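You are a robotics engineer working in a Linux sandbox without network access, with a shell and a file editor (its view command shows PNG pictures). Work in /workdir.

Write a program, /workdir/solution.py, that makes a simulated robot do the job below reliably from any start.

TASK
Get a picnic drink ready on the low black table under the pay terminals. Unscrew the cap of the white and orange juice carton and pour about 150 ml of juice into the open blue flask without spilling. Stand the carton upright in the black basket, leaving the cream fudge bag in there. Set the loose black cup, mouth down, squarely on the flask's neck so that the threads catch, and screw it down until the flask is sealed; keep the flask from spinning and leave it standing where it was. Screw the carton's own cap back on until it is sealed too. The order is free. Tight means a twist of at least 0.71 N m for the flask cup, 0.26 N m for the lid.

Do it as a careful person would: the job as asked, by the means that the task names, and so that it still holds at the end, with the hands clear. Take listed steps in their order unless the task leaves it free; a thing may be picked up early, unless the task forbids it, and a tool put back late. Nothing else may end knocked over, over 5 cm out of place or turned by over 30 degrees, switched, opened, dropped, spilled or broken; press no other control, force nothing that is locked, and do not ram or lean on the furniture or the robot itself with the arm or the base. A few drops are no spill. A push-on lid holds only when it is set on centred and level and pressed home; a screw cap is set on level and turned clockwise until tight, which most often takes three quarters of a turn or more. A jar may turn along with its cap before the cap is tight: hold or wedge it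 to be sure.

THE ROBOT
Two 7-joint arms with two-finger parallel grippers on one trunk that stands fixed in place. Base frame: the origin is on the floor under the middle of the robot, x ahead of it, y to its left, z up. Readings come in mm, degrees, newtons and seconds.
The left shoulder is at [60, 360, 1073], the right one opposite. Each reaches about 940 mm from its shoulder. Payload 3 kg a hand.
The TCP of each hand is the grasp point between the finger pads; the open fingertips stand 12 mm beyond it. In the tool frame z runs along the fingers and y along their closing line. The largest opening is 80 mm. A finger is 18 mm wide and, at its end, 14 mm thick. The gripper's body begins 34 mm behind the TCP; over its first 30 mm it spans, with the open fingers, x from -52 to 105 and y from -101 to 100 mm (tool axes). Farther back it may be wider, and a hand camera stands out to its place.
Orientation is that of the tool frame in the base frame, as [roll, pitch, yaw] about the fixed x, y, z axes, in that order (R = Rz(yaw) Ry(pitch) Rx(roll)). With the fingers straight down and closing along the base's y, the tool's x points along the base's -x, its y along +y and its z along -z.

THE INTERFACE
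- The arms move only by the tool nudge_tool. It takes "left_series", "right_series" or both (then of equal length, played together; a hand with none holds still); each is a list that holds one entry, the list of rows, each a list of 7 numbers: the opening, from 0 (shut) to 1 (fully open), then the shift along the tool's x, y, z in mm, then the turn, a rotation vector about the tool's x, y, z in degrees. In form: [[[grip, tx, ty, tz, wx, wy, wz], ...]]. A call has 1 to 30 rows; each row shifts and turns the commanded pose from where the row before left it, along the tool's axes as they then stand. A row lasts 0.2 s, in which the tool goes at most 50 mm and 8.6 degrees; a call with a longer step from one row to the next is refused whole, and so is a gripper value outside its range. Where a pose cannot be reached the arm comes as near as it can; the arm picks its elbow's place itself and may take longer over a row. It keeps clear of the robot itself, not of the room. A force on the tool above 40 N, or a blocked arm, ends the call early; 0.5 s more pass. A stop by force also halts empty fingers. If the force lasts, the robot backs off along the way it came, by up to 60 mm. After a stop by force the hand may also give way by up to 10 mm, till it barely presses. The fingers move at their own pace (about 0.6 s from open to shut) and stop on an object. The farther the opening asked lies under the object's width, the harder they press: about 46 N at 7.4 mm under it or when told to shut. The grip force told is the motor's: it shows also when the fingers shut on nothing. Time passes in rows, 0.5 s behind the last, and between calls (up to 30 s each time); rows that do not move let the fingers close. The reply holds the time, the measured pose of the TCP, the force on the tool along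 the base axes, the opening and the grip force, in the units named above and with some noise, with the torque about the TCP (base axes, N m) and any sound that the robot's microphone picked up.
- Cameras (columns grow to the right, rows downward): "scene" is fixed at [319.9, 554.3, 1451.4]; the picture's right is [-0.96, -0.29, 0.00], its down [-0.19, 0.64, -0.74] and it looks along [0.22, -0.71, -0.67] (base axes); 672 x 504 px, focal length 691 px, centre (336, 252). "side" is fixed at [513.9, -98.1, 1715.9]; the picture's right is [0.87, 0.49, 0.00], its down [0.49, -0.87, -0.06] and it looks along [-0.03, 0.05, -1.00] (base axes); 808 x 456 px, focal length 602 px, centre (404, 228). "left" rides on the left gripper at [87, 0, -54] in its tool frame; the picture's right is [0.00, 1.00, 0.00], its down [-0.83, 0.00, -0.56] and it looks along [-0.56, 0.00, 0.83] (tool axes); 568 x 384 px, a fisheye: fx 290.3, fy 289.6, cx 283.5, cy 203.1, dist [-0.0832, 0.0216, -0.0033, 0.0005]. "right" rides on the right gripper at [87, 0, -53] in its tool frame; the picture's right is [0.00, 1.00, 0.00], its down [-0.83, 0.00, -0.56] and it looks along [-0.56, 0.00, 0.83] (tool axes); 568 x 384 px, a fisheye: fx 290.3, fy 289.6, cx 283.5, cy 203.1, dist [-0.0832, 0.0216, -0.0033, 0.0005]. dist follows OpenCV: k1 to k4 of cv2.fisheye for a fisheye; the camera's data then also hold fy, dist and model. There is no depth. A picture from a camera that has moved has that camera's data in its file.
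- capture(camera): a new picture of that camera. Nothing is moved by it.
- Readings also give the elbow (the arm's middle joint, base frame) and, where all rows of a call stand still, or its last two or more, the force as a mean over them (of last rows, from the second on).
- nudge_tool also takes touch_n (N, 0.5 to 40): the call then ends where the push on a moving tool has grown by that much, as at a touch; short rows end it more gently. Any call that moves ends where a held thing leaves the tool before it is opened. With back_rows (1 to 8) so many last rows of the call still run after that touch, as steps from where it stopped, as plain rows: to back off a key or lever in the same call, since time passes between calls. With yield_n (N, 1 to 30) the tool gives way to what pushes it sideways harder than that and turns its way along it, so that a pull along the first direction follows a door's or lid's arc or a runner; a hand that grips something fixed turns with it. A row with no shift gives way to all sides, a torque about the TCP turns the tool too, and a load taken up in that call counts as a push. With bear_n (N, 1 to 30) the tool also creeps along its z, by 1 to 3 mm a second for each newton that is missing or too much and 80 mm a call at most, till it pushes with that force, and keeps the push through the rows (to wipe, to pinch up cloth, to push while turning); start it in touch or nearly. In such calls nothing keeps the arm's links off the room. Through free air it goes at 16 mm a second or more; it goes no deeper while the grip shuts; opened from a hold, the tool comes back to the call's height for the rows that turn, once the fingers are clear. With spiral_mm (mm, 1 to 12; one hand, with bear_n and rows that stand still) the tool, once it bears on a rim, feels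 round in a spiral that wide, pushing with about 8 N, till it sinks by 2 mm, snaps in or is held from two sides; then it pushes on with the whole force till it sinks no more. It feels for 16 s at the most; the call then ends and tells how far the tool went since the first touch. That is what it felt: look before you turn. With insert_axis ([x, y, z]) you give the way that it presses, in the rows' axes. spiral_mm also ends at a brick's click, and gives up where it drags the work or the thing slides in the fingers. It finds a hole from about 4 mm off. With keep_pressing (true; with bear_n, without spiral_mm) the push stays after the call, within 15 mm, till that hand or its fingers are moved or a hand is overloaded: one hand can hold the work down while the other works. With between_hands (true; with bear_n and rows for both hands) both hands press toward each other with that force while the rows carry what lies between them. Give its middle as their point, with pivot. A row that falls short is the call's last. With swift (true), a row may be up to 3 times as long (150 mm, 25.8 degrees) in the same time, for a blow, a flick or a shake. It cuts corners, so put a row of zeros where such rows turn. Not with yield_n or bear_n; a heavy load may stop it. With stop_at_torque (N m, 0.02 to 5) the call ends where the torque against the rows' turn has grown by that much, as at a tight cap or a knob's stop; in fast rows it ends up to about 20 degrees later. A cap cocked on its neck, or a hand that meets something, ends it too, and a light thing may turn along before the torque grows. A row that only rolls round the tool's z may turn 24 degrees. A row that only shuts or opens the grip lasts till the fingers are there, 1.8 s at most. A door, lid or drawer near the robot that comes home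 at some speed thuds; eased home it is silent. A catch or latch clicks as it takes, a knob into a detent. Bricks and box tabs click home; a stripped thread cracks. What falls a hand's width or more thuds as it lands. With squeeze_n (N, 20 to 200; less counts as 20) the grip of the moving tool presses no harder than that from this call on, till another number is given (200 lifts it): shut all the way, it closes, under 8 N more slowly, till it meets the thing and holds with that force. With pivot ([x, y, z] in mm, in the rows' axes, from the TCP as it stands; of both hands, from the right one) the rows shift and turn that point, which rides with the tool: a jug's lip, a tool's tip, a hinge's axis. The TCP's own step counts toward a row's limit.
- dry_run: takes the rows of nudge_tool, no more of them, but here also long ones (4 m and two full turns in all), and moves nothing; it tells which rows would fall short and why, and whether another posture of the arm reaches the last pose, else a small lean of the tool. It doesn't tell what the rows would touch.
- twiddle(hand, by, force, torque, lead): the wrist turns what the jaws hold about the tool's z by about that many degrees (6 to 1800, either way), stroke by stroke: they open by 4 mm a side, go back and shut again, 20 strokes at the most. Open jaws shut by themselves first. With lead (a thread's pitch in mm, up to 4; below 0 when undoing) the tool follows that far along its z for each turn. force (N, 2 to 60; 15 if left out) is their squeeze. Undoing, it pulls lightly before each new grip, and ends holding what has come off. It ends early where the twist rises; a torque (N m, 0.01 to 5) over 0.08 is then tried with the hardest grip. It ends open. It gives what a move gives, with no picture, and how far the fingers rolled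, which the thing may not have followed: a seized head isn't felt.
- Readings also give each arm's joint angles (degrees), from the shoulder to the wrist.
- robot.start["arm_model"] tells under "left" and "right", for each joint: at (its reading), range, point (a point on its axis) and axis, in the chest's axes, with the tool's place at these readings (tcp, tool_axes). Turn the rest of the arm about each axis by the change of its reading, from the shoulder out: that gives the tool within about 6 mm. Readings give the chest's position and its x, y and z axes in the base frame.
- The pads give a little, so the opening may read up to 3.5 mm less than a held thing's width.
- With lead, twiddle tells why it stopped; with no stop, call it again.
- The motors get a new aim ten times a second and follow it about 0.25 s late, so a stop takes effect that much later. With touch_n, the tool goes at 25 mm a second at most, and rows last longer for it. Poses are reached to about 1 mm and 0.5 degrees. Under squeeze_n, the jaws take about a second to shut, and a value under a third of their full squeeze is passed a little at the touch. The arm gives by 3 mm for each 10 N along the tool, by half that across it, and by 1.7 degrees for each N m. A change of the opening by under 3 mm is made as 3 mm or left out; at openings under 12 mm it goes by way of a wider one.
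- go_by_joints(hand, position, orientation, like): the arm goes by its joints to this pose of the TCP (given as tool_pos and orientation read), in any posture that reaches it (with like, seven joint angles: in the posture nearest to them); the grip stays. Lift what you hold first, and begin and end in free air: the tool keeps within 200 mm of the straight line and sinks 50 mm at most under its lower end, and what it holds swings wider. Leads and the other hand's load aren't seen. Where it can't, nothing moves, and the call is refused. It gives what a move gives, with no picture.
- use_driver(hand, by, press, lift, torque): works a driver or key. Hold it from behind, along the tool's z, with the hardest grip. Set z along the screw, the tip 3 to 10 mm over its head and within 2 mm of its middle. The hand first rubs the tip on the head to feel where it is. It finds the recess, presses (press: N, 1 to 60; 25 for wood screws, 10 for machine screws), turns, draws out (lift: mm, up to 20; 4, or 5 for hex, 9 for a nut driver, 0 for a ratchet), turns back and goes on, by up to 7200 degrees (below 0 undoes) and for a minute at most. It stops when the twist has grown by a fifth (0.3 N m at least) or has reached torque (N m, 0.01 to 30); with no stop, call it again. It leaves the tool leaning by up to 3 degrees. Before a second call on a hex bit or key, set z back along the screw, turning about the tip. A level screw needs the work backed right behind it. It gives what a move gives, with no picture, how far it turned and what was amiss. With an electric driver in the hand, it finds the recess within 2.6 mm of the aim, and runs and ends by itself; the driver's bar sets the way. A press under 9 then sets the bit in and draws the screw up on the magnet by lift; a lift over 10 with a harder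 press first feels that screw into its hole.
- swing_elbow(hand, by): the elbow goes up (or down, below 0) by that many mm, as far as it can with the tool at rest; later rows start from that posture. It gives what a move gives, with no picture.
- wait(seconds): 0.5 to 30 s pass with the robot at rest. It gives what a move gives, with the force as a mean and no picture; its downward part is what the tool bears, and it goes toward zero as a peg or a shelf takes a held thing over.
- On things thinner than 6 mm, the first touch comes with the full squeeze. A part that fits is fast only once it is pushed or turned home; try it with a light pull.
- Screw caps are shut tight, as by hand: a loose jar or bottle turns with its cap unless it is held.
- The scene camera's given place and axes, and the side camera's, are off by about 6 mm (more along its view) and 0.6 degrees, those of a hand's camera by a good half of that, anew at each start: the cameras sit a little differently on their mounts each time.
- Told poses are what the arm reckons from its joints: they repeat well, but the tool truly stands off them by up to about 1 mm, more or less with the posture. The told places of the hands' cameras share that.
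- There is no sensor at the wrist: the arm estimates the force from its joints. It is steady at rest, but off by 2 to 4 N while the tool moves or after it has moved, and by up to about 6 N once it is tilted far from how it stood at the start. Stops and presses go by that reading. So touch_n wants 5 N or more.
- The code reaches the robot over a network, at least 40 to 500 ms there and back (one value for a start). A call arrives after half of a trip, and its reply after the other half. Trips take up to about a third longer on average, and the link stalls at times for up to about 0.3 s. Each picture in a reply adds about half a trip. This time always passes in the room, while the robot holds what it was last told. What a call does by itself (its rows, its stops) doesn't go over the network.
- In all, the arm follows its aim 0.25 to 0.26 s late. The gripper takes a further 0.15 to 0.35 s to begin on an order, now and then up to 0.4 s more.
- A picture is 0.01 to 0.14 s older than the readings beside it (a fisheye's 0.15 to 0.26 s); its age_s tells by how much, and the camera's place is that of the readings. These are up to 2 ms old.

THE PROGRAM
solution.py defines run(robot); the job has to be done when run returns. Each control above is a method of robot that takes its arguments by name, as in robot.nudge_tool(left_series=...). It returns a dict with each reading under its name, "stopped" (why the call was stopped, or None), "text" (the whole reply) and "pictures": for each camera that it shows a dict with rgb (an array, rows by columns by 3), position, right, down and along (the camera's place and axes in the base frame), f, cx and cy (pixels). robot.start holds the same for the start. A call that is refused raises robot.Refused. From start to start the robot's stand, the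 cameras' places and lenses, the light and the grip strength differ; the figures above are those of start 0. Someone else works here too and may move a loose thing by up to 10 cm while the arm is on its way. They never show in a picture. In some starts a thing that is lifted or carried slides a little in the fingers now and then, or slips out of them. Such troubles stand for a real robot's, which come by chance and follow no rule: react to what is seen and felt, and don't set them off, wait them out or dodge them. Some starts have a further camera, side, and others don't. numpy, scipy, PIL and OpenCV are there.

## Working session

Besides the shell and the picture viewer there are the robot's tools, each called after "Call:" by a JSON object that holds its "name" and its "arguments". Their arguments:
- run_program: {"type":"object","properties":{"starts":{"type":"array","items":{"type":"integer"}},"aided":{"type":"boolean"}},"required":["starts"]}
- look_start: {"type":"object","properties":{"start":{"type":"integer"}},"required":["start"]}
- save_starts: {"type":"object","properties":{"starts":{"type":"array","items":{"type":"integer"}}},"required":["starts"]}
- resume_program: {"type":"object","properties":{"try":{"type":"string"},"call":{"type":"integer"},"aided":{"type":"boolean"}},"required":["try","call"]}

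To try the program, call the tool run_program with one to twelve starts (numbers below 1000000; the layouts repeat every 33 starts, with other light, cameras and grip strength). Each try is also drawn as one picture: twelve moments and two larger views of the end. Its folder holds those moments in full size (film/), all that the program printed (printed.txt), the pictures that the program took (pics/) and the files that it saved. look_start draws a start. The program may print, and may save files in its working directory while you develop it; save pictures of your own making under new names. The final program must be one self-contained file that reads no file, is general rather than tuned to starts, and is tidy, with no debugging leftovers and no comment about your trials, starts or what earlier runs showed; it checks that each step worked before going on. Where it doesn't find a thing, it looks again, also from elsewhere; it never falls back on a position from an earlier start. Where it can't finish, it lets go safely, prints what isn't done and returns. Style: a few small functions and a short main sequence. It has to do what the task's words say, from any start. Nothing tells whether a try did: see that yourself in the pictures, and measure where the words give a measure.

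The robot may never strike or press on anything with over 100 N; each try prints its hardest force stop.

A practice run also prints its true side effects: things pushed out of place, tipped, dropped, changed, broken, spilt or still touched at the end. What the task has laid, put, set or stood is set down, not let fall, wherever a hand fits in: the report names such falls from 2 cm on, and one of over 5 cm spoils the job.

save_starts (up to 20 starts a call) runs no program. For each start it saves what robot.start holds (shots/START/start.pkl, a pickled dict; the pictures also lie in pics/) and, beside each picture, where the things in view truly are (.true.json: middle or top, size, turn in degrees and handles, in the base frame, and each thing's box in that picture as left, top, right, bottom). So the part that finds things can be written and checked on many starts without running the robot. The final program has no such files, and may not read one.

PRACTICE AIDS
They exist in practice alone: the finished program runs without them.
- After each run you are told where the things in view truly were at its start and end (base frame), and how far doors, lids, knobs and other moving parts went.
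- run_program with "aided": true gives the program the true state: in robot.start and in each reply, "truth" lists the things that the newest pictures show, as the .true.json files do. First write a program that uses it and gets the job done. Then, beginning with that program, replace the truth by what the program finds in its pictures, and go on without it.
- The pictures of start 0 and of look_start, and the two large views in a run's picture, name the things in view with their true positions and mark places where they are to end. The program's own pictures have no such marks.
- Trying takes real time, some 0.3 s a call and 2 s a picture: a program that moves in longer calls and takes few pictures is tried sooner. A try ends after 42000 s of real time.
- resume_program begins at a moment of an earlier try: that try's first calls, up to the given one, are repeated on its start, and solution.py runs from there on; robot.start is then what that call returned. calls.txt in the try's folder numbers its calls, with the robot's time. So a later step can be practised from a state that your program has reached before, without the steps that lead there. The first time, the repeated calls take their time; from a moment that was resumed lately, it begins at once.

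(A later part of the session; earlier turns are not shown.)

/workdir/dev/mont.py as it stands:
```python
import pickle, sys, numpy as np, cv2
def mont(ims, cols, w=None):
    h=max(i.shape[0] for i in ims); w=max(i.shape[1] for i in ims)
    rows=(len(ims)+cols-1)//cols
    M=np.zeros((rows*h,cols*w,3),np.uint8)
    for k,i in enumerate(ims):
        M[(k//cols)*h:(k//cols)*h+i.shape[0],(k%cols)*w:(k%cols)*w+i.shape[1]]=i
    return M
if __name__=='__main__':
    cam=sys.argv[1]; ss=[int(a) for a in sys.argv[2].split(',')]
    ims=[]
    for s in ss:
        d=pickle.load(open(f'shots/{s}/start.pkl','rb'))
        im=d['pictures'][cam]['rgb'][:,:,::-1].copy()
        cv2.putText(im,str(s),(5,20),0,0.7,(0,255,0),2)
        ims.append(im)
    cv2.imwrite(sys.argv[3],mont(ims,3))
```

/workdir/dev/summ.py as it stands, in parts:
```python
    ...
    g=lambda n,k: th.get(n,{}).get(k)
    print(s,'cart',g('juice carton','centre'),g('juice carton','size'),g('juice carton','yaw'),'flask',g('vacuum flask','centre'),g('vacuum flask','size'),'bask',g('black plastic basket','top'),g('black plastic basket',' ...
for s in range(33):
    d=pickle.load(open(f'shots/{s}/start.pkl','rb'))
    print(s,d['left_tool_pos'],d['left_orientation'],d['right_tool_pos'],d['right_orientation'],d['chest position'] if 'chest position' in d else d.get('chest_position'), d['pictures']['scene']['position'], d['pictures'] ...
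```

View /workdir/dev/m1.png

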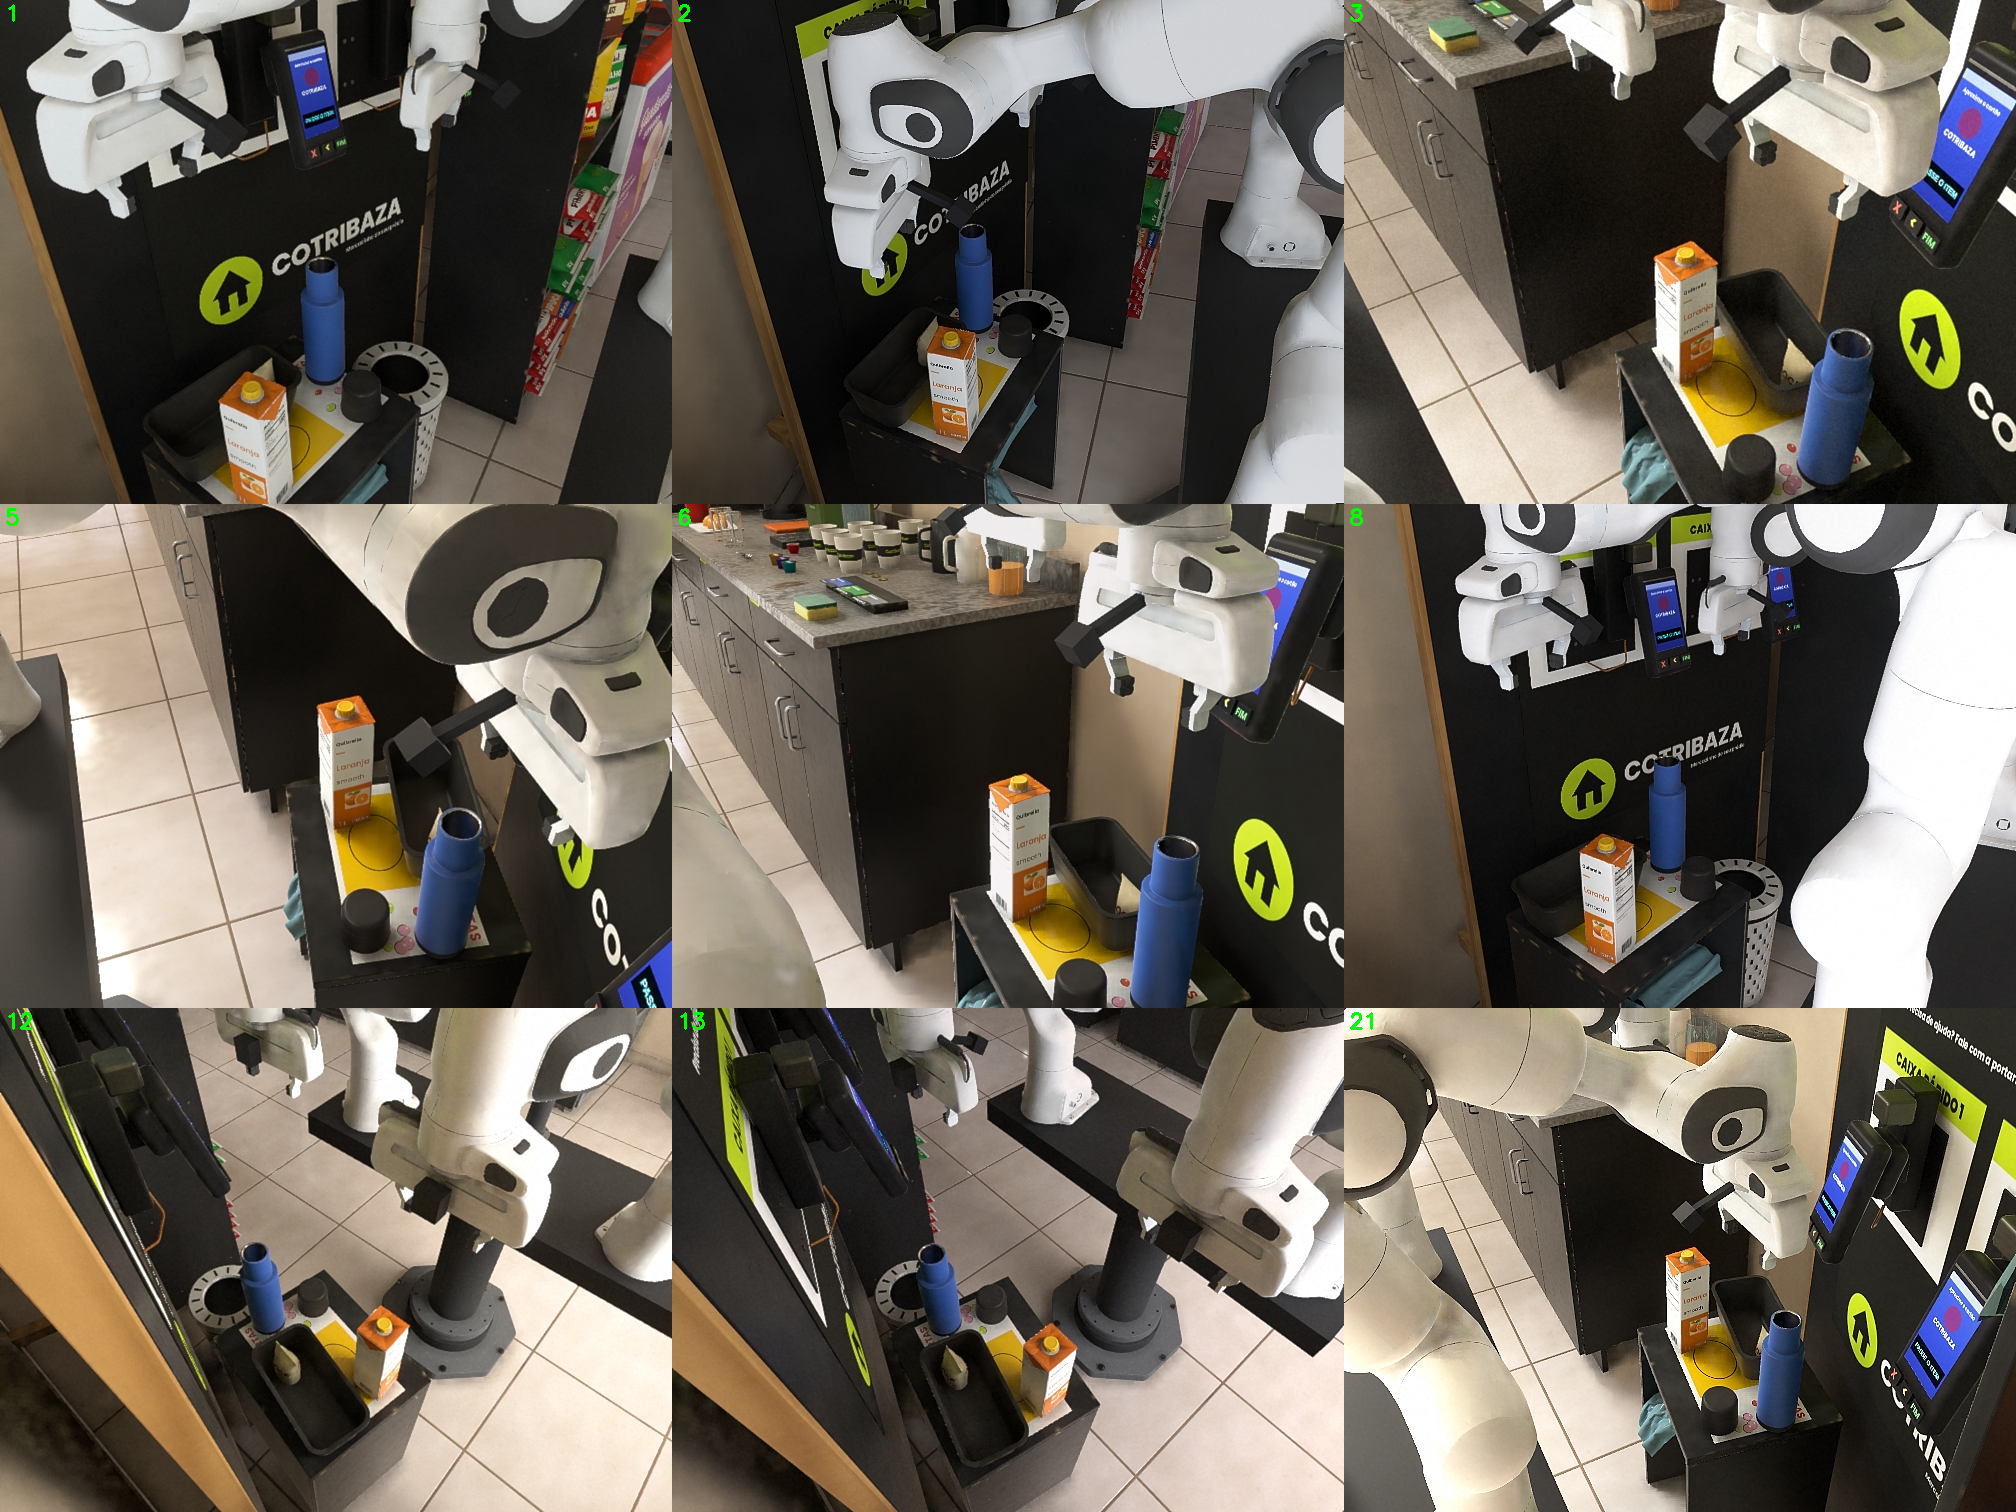

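View /workdir/dev/m2.png

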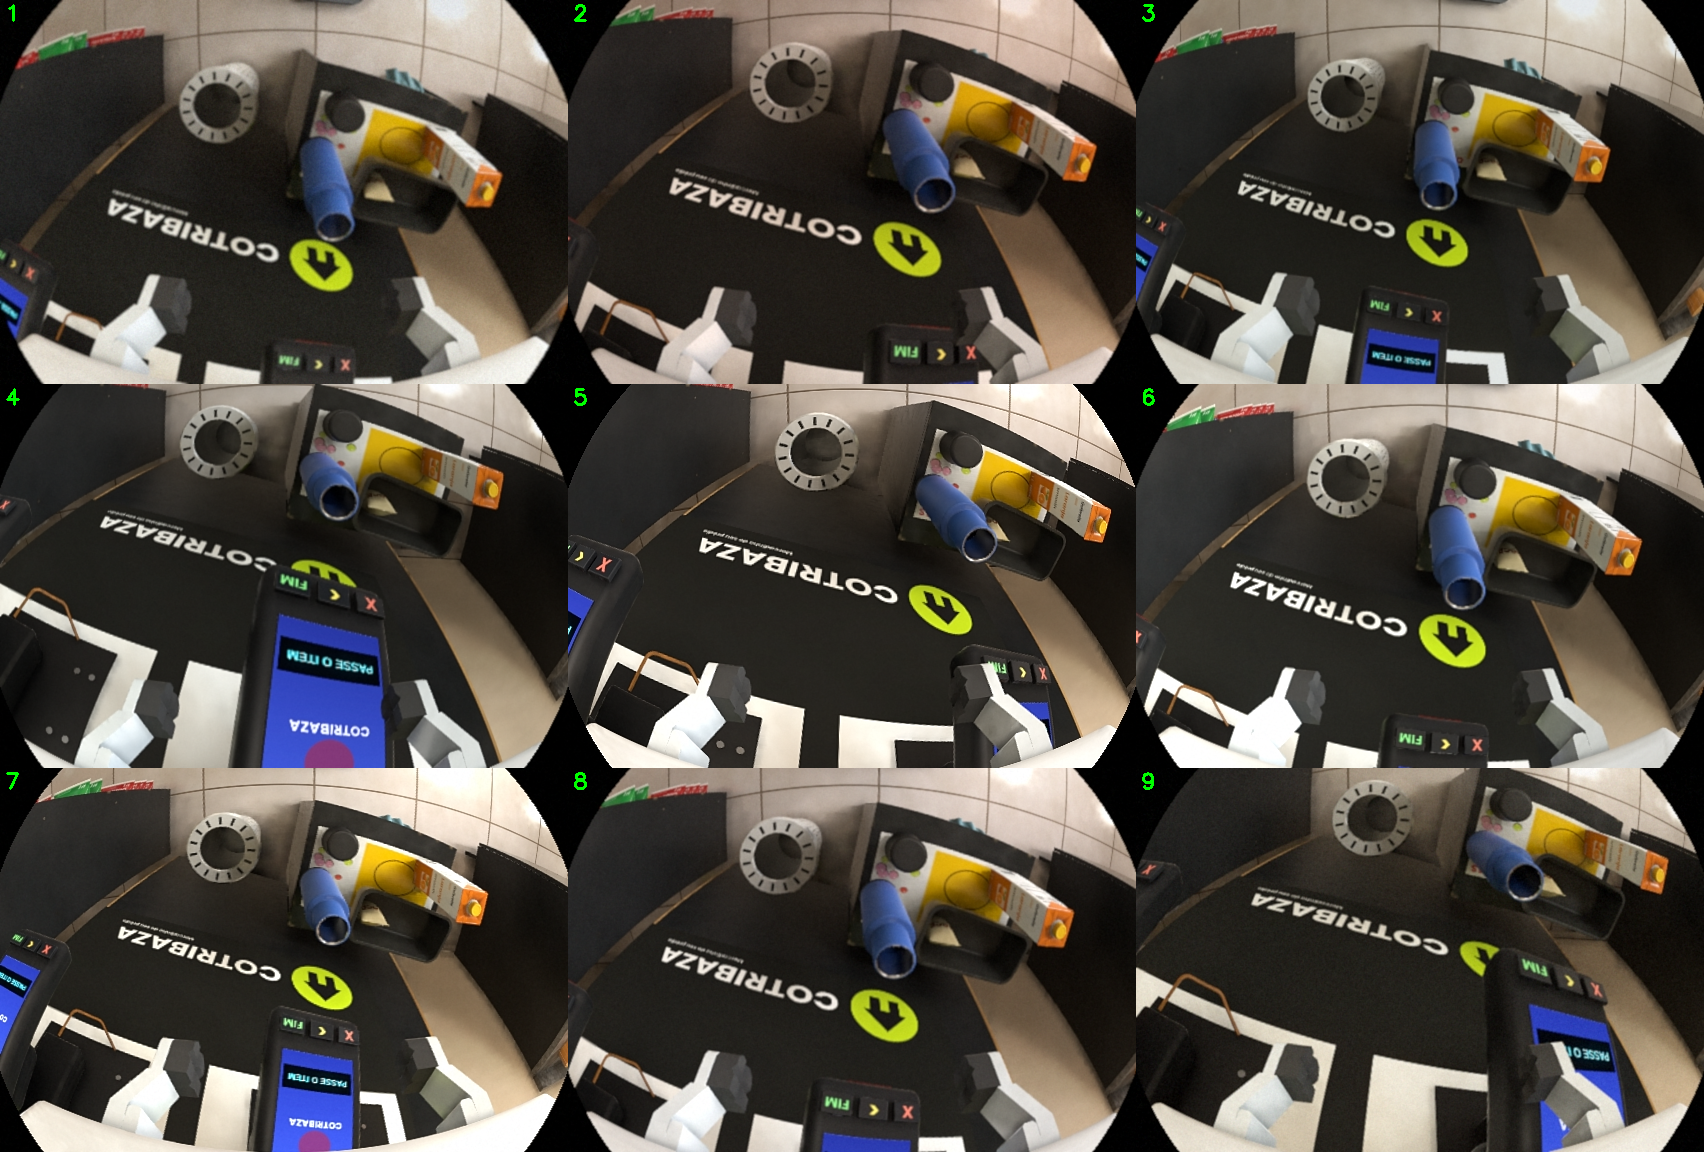

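```bash
cd /workdir; cat > dev/geo.py <<'E'
import pickle, json, glob, numpy as np, cv2
def project(p, P):
    P=np.asarray(P,float); d=P-np.asarray(p['position'])
    x=d@np.asarray(p['right']); y=d@np.asarray(p['down']); z=d@np.asarray(p['along'])
    if p.get('model')=='fisheye':
        r=np.hypot(x,y)+1e-9; t=np.arctan2(r,z); k=p['dist']
        td=t*(1+k[0]*t**2+k[1]*t**4+k[2]*t**6+k[3]*t**8)
        return np.stack([p['cx']+p['f']*td*x/r,p['cy']+p['fy']*td*y/r],-1)
    return np.stack([p['cx']+p['f']*x/z,p['cy']+p['f']*y/z],-1)
def ray(p,uv):
    uv=np.asarray(uv,float)
    a=(uv[...,0]-p['cx'])/p['f']; b=(uv[...,1]-p['cy'])/p.get('fy',p['f'])
    if p.get('model')=='fisheye':
        td=np.hypot(a,b)+1e-12; t=td.copy(); k=p['dist']
        for _ in range(20): t=td/(1+k[0]*t**2+k[1]*t**4+k[2]*t**6+k[3]*t**8)
        v=np.stack([np.sin(t)*a/td,np.sin(t)*b/td,np.cos(t)],-1)
    else:
        v=np.stack([a,b,np.ones_like(a)],-1); v/=np.linalg.norm(v,axis=-1,keepdims=True)
    return v@np.array([p['right'],p['down'],p['along']])
def onz(p,uv,z):
    r=ray(p,uv); o=np.asarray(p['position']); return o+r*((z-o[2])/r[...,2])[...,None]
def tri(obs):
    A=np.zeros((3,3)); b=np.zeros(3)
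    for p,uv,off in obs:
        r=ray(p,uv); M=np.eye(3)-np.outer(r,r); A+=M; b+=M@(np.asarray(p['position'])-np.array([0,off,0]))
    X=np.linalg.solve(A,b)
    return X,[np.round(project(p,X+np.array([0,off,0]))-uv,1) for p,uv,off in obs]
def start(s): return pickle.load(open(f'/workdir/shots/{s}/start.pkl','rb'))
def truth(s):
    th={}
    for f in glob.glob(f'/workdir/shots/{s}/pics/*.true.json'):
        for t in json.load(open(f))['things']: th[t['name']]=t
    return th
def off(s): return truth(s)['juice carton']['centre'][1]-80
def ortho(p,z,x0,x1,y0,y1,res=1.0,offy=0,grid=50):
    xs=np.arange(x1,x0,-res); ys=np.arange(y1,y0,-res)
    X,Y=np.meshgrid(xs,ys,indexing='ij')
    uv=project(p,np.stack([X,Y+offy,np.full_like(X,z)],-1)).astype(np.float32)
    im=cv2.remap(np.ascontiguousarray(p['rgb'][:,:,::-1]),uv[...,0],uv[...,1],cv2.INTER_CUBIC)
    im=(255*(im/255.)**0.6).astype(np.uint8)
    if grid:
        for x in range(int(np.ceil(x0/grid))*grid,int(x1),grid):
            r=int((x1-x)/res); im[r,::4]=(0,255,0); cv2.putText(im,str(x),(0,r),0,0.35,(0,255,255),1)
        for y in range(int(np.ceil(y0/grid))*grid,int(y1),grid):
            c=int((y1-y)/res)
            if c<im.shape[1]: im[::4,c]=(0,255,0); cv2.putText(im,str(y),(c,10),0,0.35,(0,255,255),1)
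    return im
def loadpic(path):
    p=json.load(open(path.replace('.png','.json'))); p['rgb']=cv2.imread(path)[:,:,::-1].copy(); return p
E
cat > dev/t1.py <<'E'
import sys; sys.path.insert(0,'dev')
from geo import *; from mont import mont
ims=[]
for s,c in [(0,'side'),(3,'side'),(12,'scene'),(9,'right')]:
    ims.append(ortho(start(s)['pictures'][c],556,420,860,-330,230,0.7,off(s)))
cv2.imwrite('dev/m1.png',mont(ims,2))
E
python3 dev/t1.py
```

```text
(no output)
```

View /workdir/dev/m1.png

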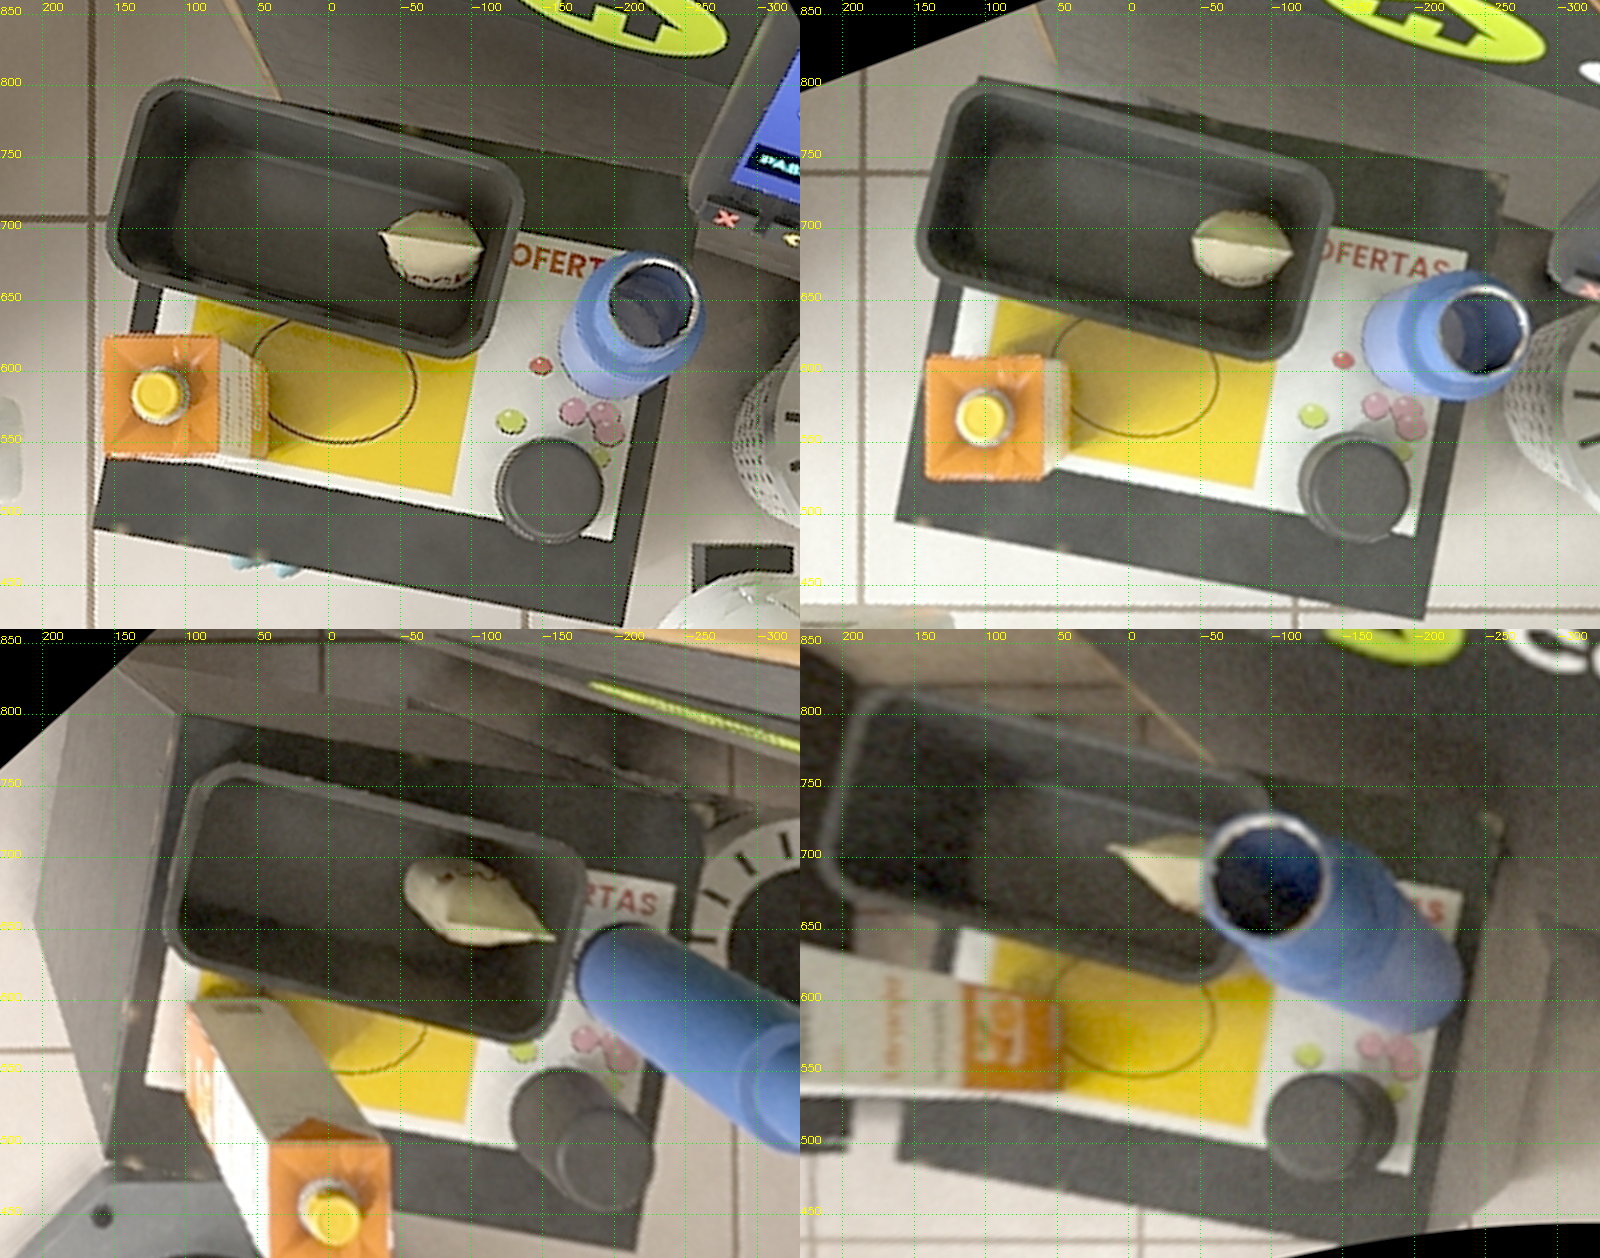

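```bash
cd /workdir; cat > dev/t2.py <<'E'
import sys; sys.path.insert(0,'dev')
from geo import *; from mont import mont
def plane(p,o,u,v,U,V,res,offy):
    us=np.arange(U[0],U[1],res); vs=np.arange(V[1],V[0],-res)
    A,B=np.meshgrid(us,vs)
    P=np.array(o)+np.array([0,offy,0])+A[...,None]*np.array(u)+B[...,None]*np.array(v)
    uv=project(p,P).astype(np.float32)
    im=cv2.remap(np.ascontiguousarray(p['rgb'][:,:,::-1]),uv[...,0],uv[...,1],cv2.INTER_LINEAR)
    return im
if __name__=='__main__':
    views=[(1,'scene'),(8,'scene'),(21,'scene'),(6,'scene'),(7,'right'),(4,'right'),(0,'right'),(2,'right')]
    best=[]
    PS=[(start(s)['pictures'][c],off(s)) for s,c in views]
    for ang in np.arange(-22,-13,1.0):
        n=np.array([np.cos(np.radians(ang)),np.sin(np.radians(ang)),0]); u=np.array([n[1],-n[0],0])
        for d in np.arange(740,840,4):
            ims=[plane(p,n*d,u,[0,0,1],(-200,320),(600,780),3,o).astype(np.float32)[...,1] for p,o in PS]
            ims=[cv2.GaussianBlur(np.clip(i,60,130),(0,0),1.5) for i in ims]
            ims=[(i-i.mean())/(i.std()+1e-6) for i in ims]
            best.append((np.mean(ims,0).var(),ang,d))
    best.sort(reverse=True); print(best[:8])
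    _,ang,d=best[0]
    n=np.array([np.cos(np.radians(ang)),np.sin(np.radians(ang)),0]); u=np.array([n[1],-n[0],0])
    ims=[]
    for p,o in PS[:6]:
        im=plane(p,n*d,u,[0,0,1],(-450,500),(500,1400),1.6,o)
        im=(255*(im/255.)**0.6).astype(np.uint8)
        for a in range(-400,500,100):
            c=int((a+450)/1.6); im[::4,c]=(0,255,0); cv2.putText(im,str(a),(c,10),0,0.35,(0,255,255),1)
        for z in range(600,1400,100):
            r=int((1400-z)/1.6); im[r,::4]=(0,255,0); cv2.putText(im,str(z),(0,r),0,0.35,(0,255,255),1)
        ims.append(im)
    cv2.imwrite('dev/m1.png',mont(ims,3))
E
python3 dev/t2.py
```

```text
[(np.float32(0.590886), np.float64(-15.0), np.int64(836)), (np.float32(0.5908749), np.float64(-14.0), np.int64(836)), (np.float32(0.59082705), np.float64(-16.0), np.int64(836)), (np.float32(0.583884), np.float64(-17.0), np.int64(836)), (np.float32(0.5832056), np.float64(-15.0), np.int64(832)), (np.float32(0.58236593), np.float64(-14.0), np.int64(832)), (np.float32(0.58141744), np.float64(-16.0), np.int64(832)), (np.float32(0.57682425), np.float64(-18.0), np.int64(836))]
```

View /workdir/dev/m1.png

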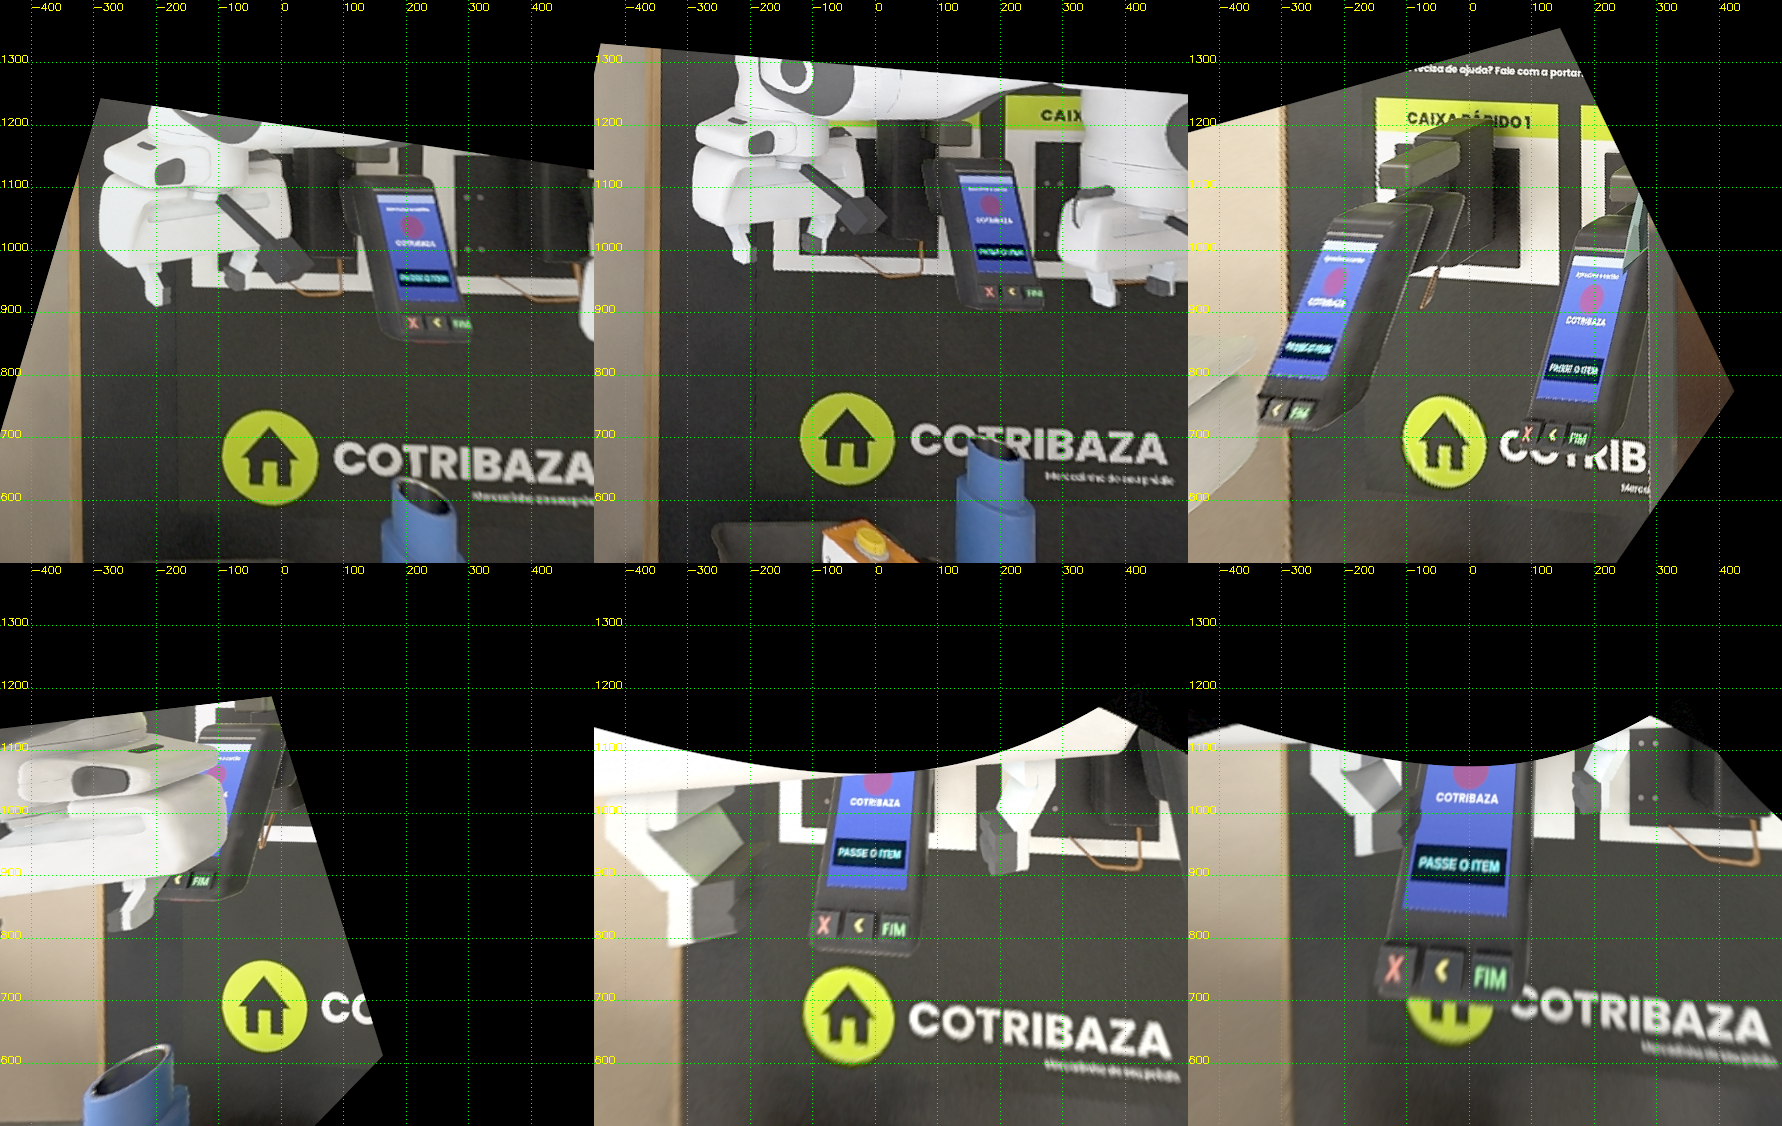

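```bash
cd /workdir; cat > dev/t3.py <<'E'
import sys; sys.path.insert(0,'dev')
from geo import *
ang=-15;d=836
n=np.array([np.cos(np.radians(ang)),np.sin(np.radians(ang)),0]); u=np.array([n[1],-n[0],0])
views=[(1,'scene'),(8,'scene'),(21,'scene'),(6,'scene'),(7,'right'),(4,'right')]
PS=[(start(s)['pictures'][c],off(s)) for s,c in views]
def T(name,pix):
    obs=[]
    for (x,y) in pix:
        k=x//594+3*(y//563); a=(x%594)*1.6-450; z=1400-(y%563)*1.6
        p,o=PS[k]; P=n*d+a*u+np.array([0,o,z]); obs.append((p,project(p,P),o))
    X,r=tri(obs); n2=np.array([0.951,-0.309,0]); print(name,X.round(0),'d18',round(X@n2),'u18',round(X@np.array([-0.309,-0.951,0])),np.abs(r).max())
T('logo',[(270,458),(847,438),(1444,442),(264,1006),(848,1016)])
T('textA',[(594-2,484),(1166,464),(1170,1059),(1768,1042)])
T('panel edge left bottom white',[(193,287),(774,269),(779,845)])
T('white right bottom',[(1560,284),(316,841),(977,848),(1574,839)])
T('term X',[(413,322),(989,292),(823,925),(1394,968)])
T('term FIM',[(461,324),(1036,294),(1303,411),(201,881),(894,929),(1490,977)])
T('term screen tl',[(375,191),(951,168),(1325,238)])
T('term screen tr',[(434,194),(1006,171),(1378,239),(250,745)])
T('term top r',[(432,176),(1004,158),(1388,201)])
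T('term bottom l',[(400,341),(977,308),(810,947),(1378,992)])
T('term bottom r',[(468,343),(1044,311),(1317,429),(920,956)])
E
python3 dev/t3.py; python3 dev/mont.py side 1,2,3,4,5,6 dev/m1.png
```

```text
logo [ 813. -181.  690.] d18 829 u18 -79 7.3
textA [ 665. -639.  668.] d18 830 u18 402 4.0
panel edge left bottom white [844. -69. 955.] d18 824 u18 -195 6.6
white right bottom [ 716. -356.  989.] d18 791 u18 117 38.4
term X [ 631. -201. 1009.] d18 662 u18 -4 10.4
term FIM [ 615. -258. 1007.] d18 665 u18 55 9.0
term screen tl [ 677. -206. 1155.] d18 707 u18 -13 7.2
term screen tr [ 654. -277. 1153.] d18 708 u18 62 7.0
term top r [ 658. -273. 1181.] d18 710 u18 56 10.2
term bottom l [ 638. -188.  985.] d18 665 u18 -18 10.9
term bottom r [ 611. -270.  983.] d18 665 u18 68 5.8
```

View /workdir/dev/m1.png

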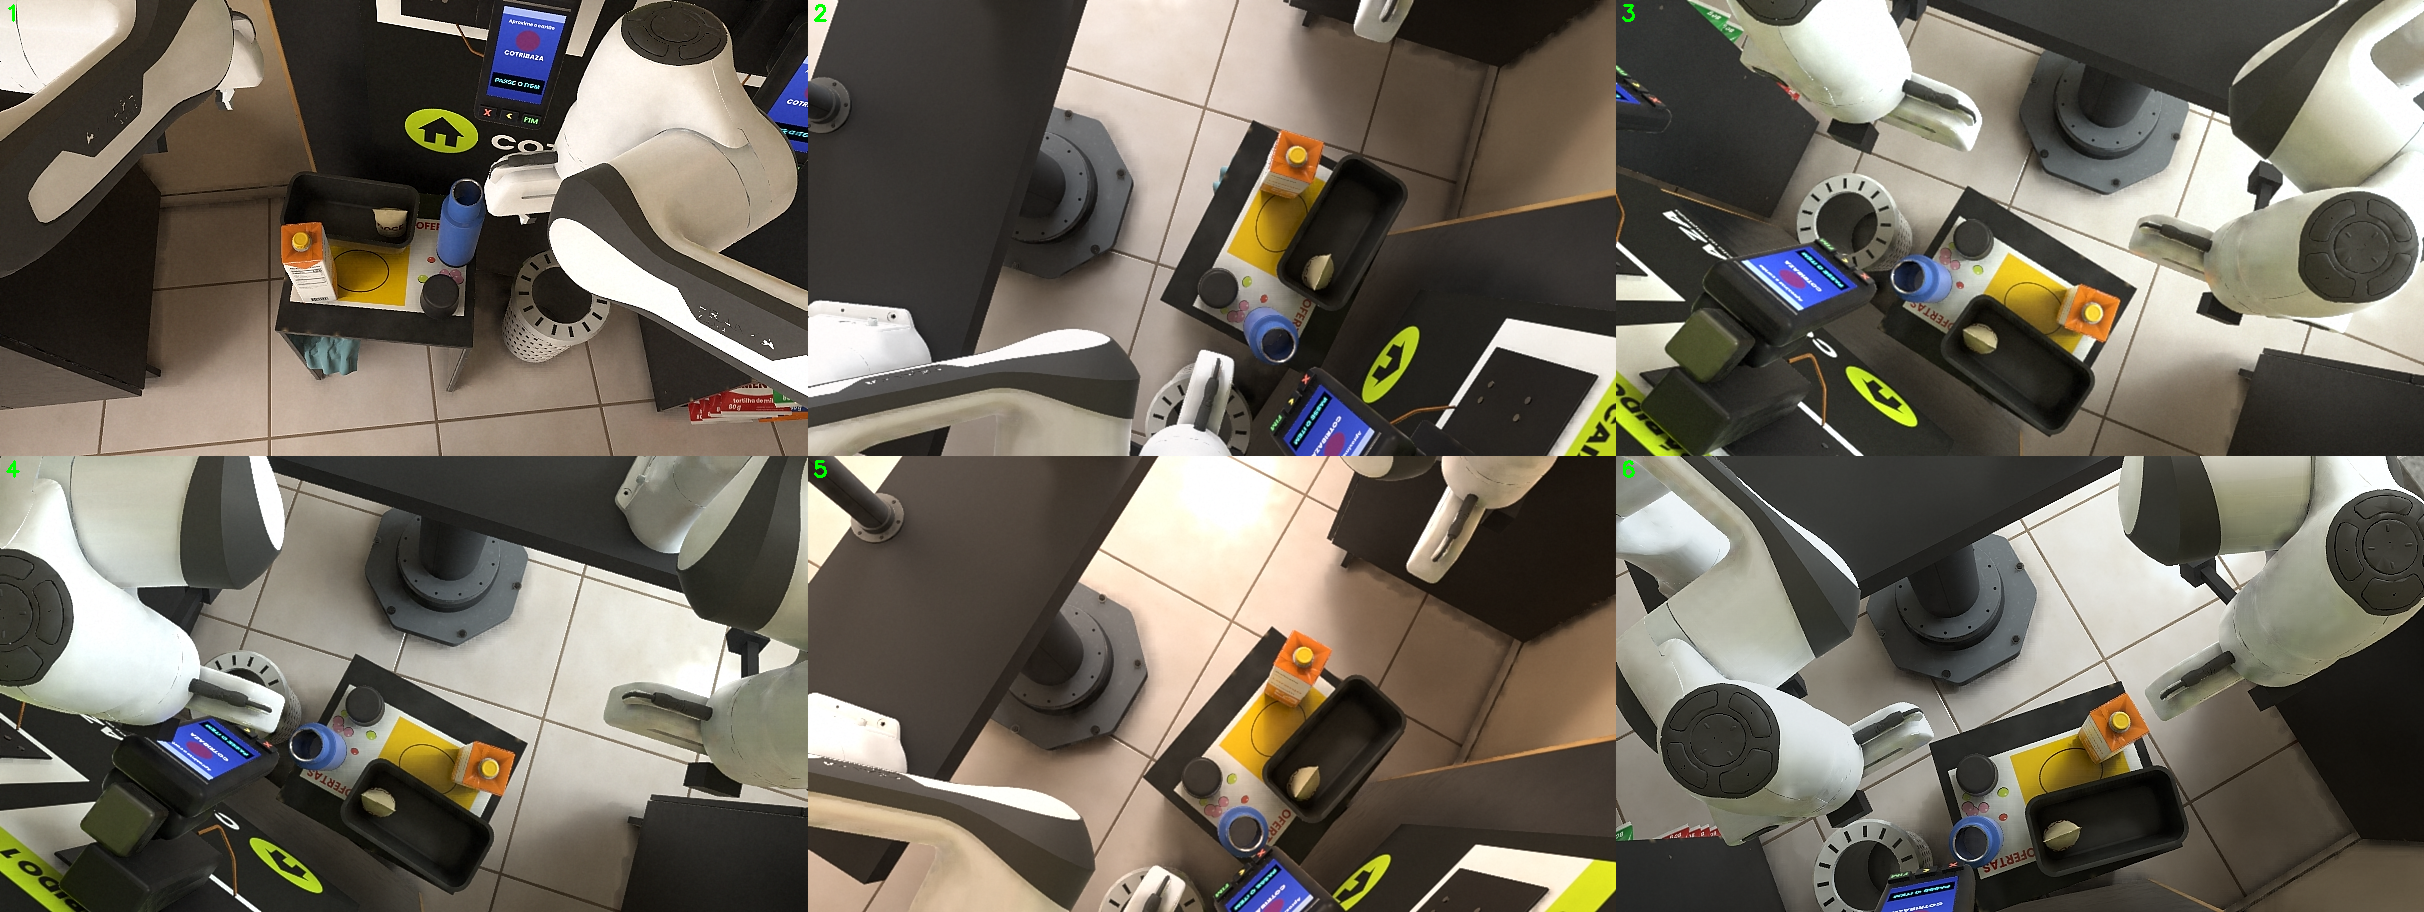

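```bash
cd /workdir; cat > dev/t1.py <<'E'
import sys; sys.path.insert(0,'dev')
from geo import *; from mont import mont
ims=[]
for s,c,z in [(19,'left',0),(19,'left',880),(16,'left',880),(18,'right',0),(1,'side',0),(1,'side',730)]:
    ims.append(ortho(start(s)['pictures'][c],z,0,1300,-900,900,2.8,off(s),100))
cv2.imwrite('dev/m1.png',mont(ims,3))
E
python3 dev/t1.py
```

```text
(no output)
```

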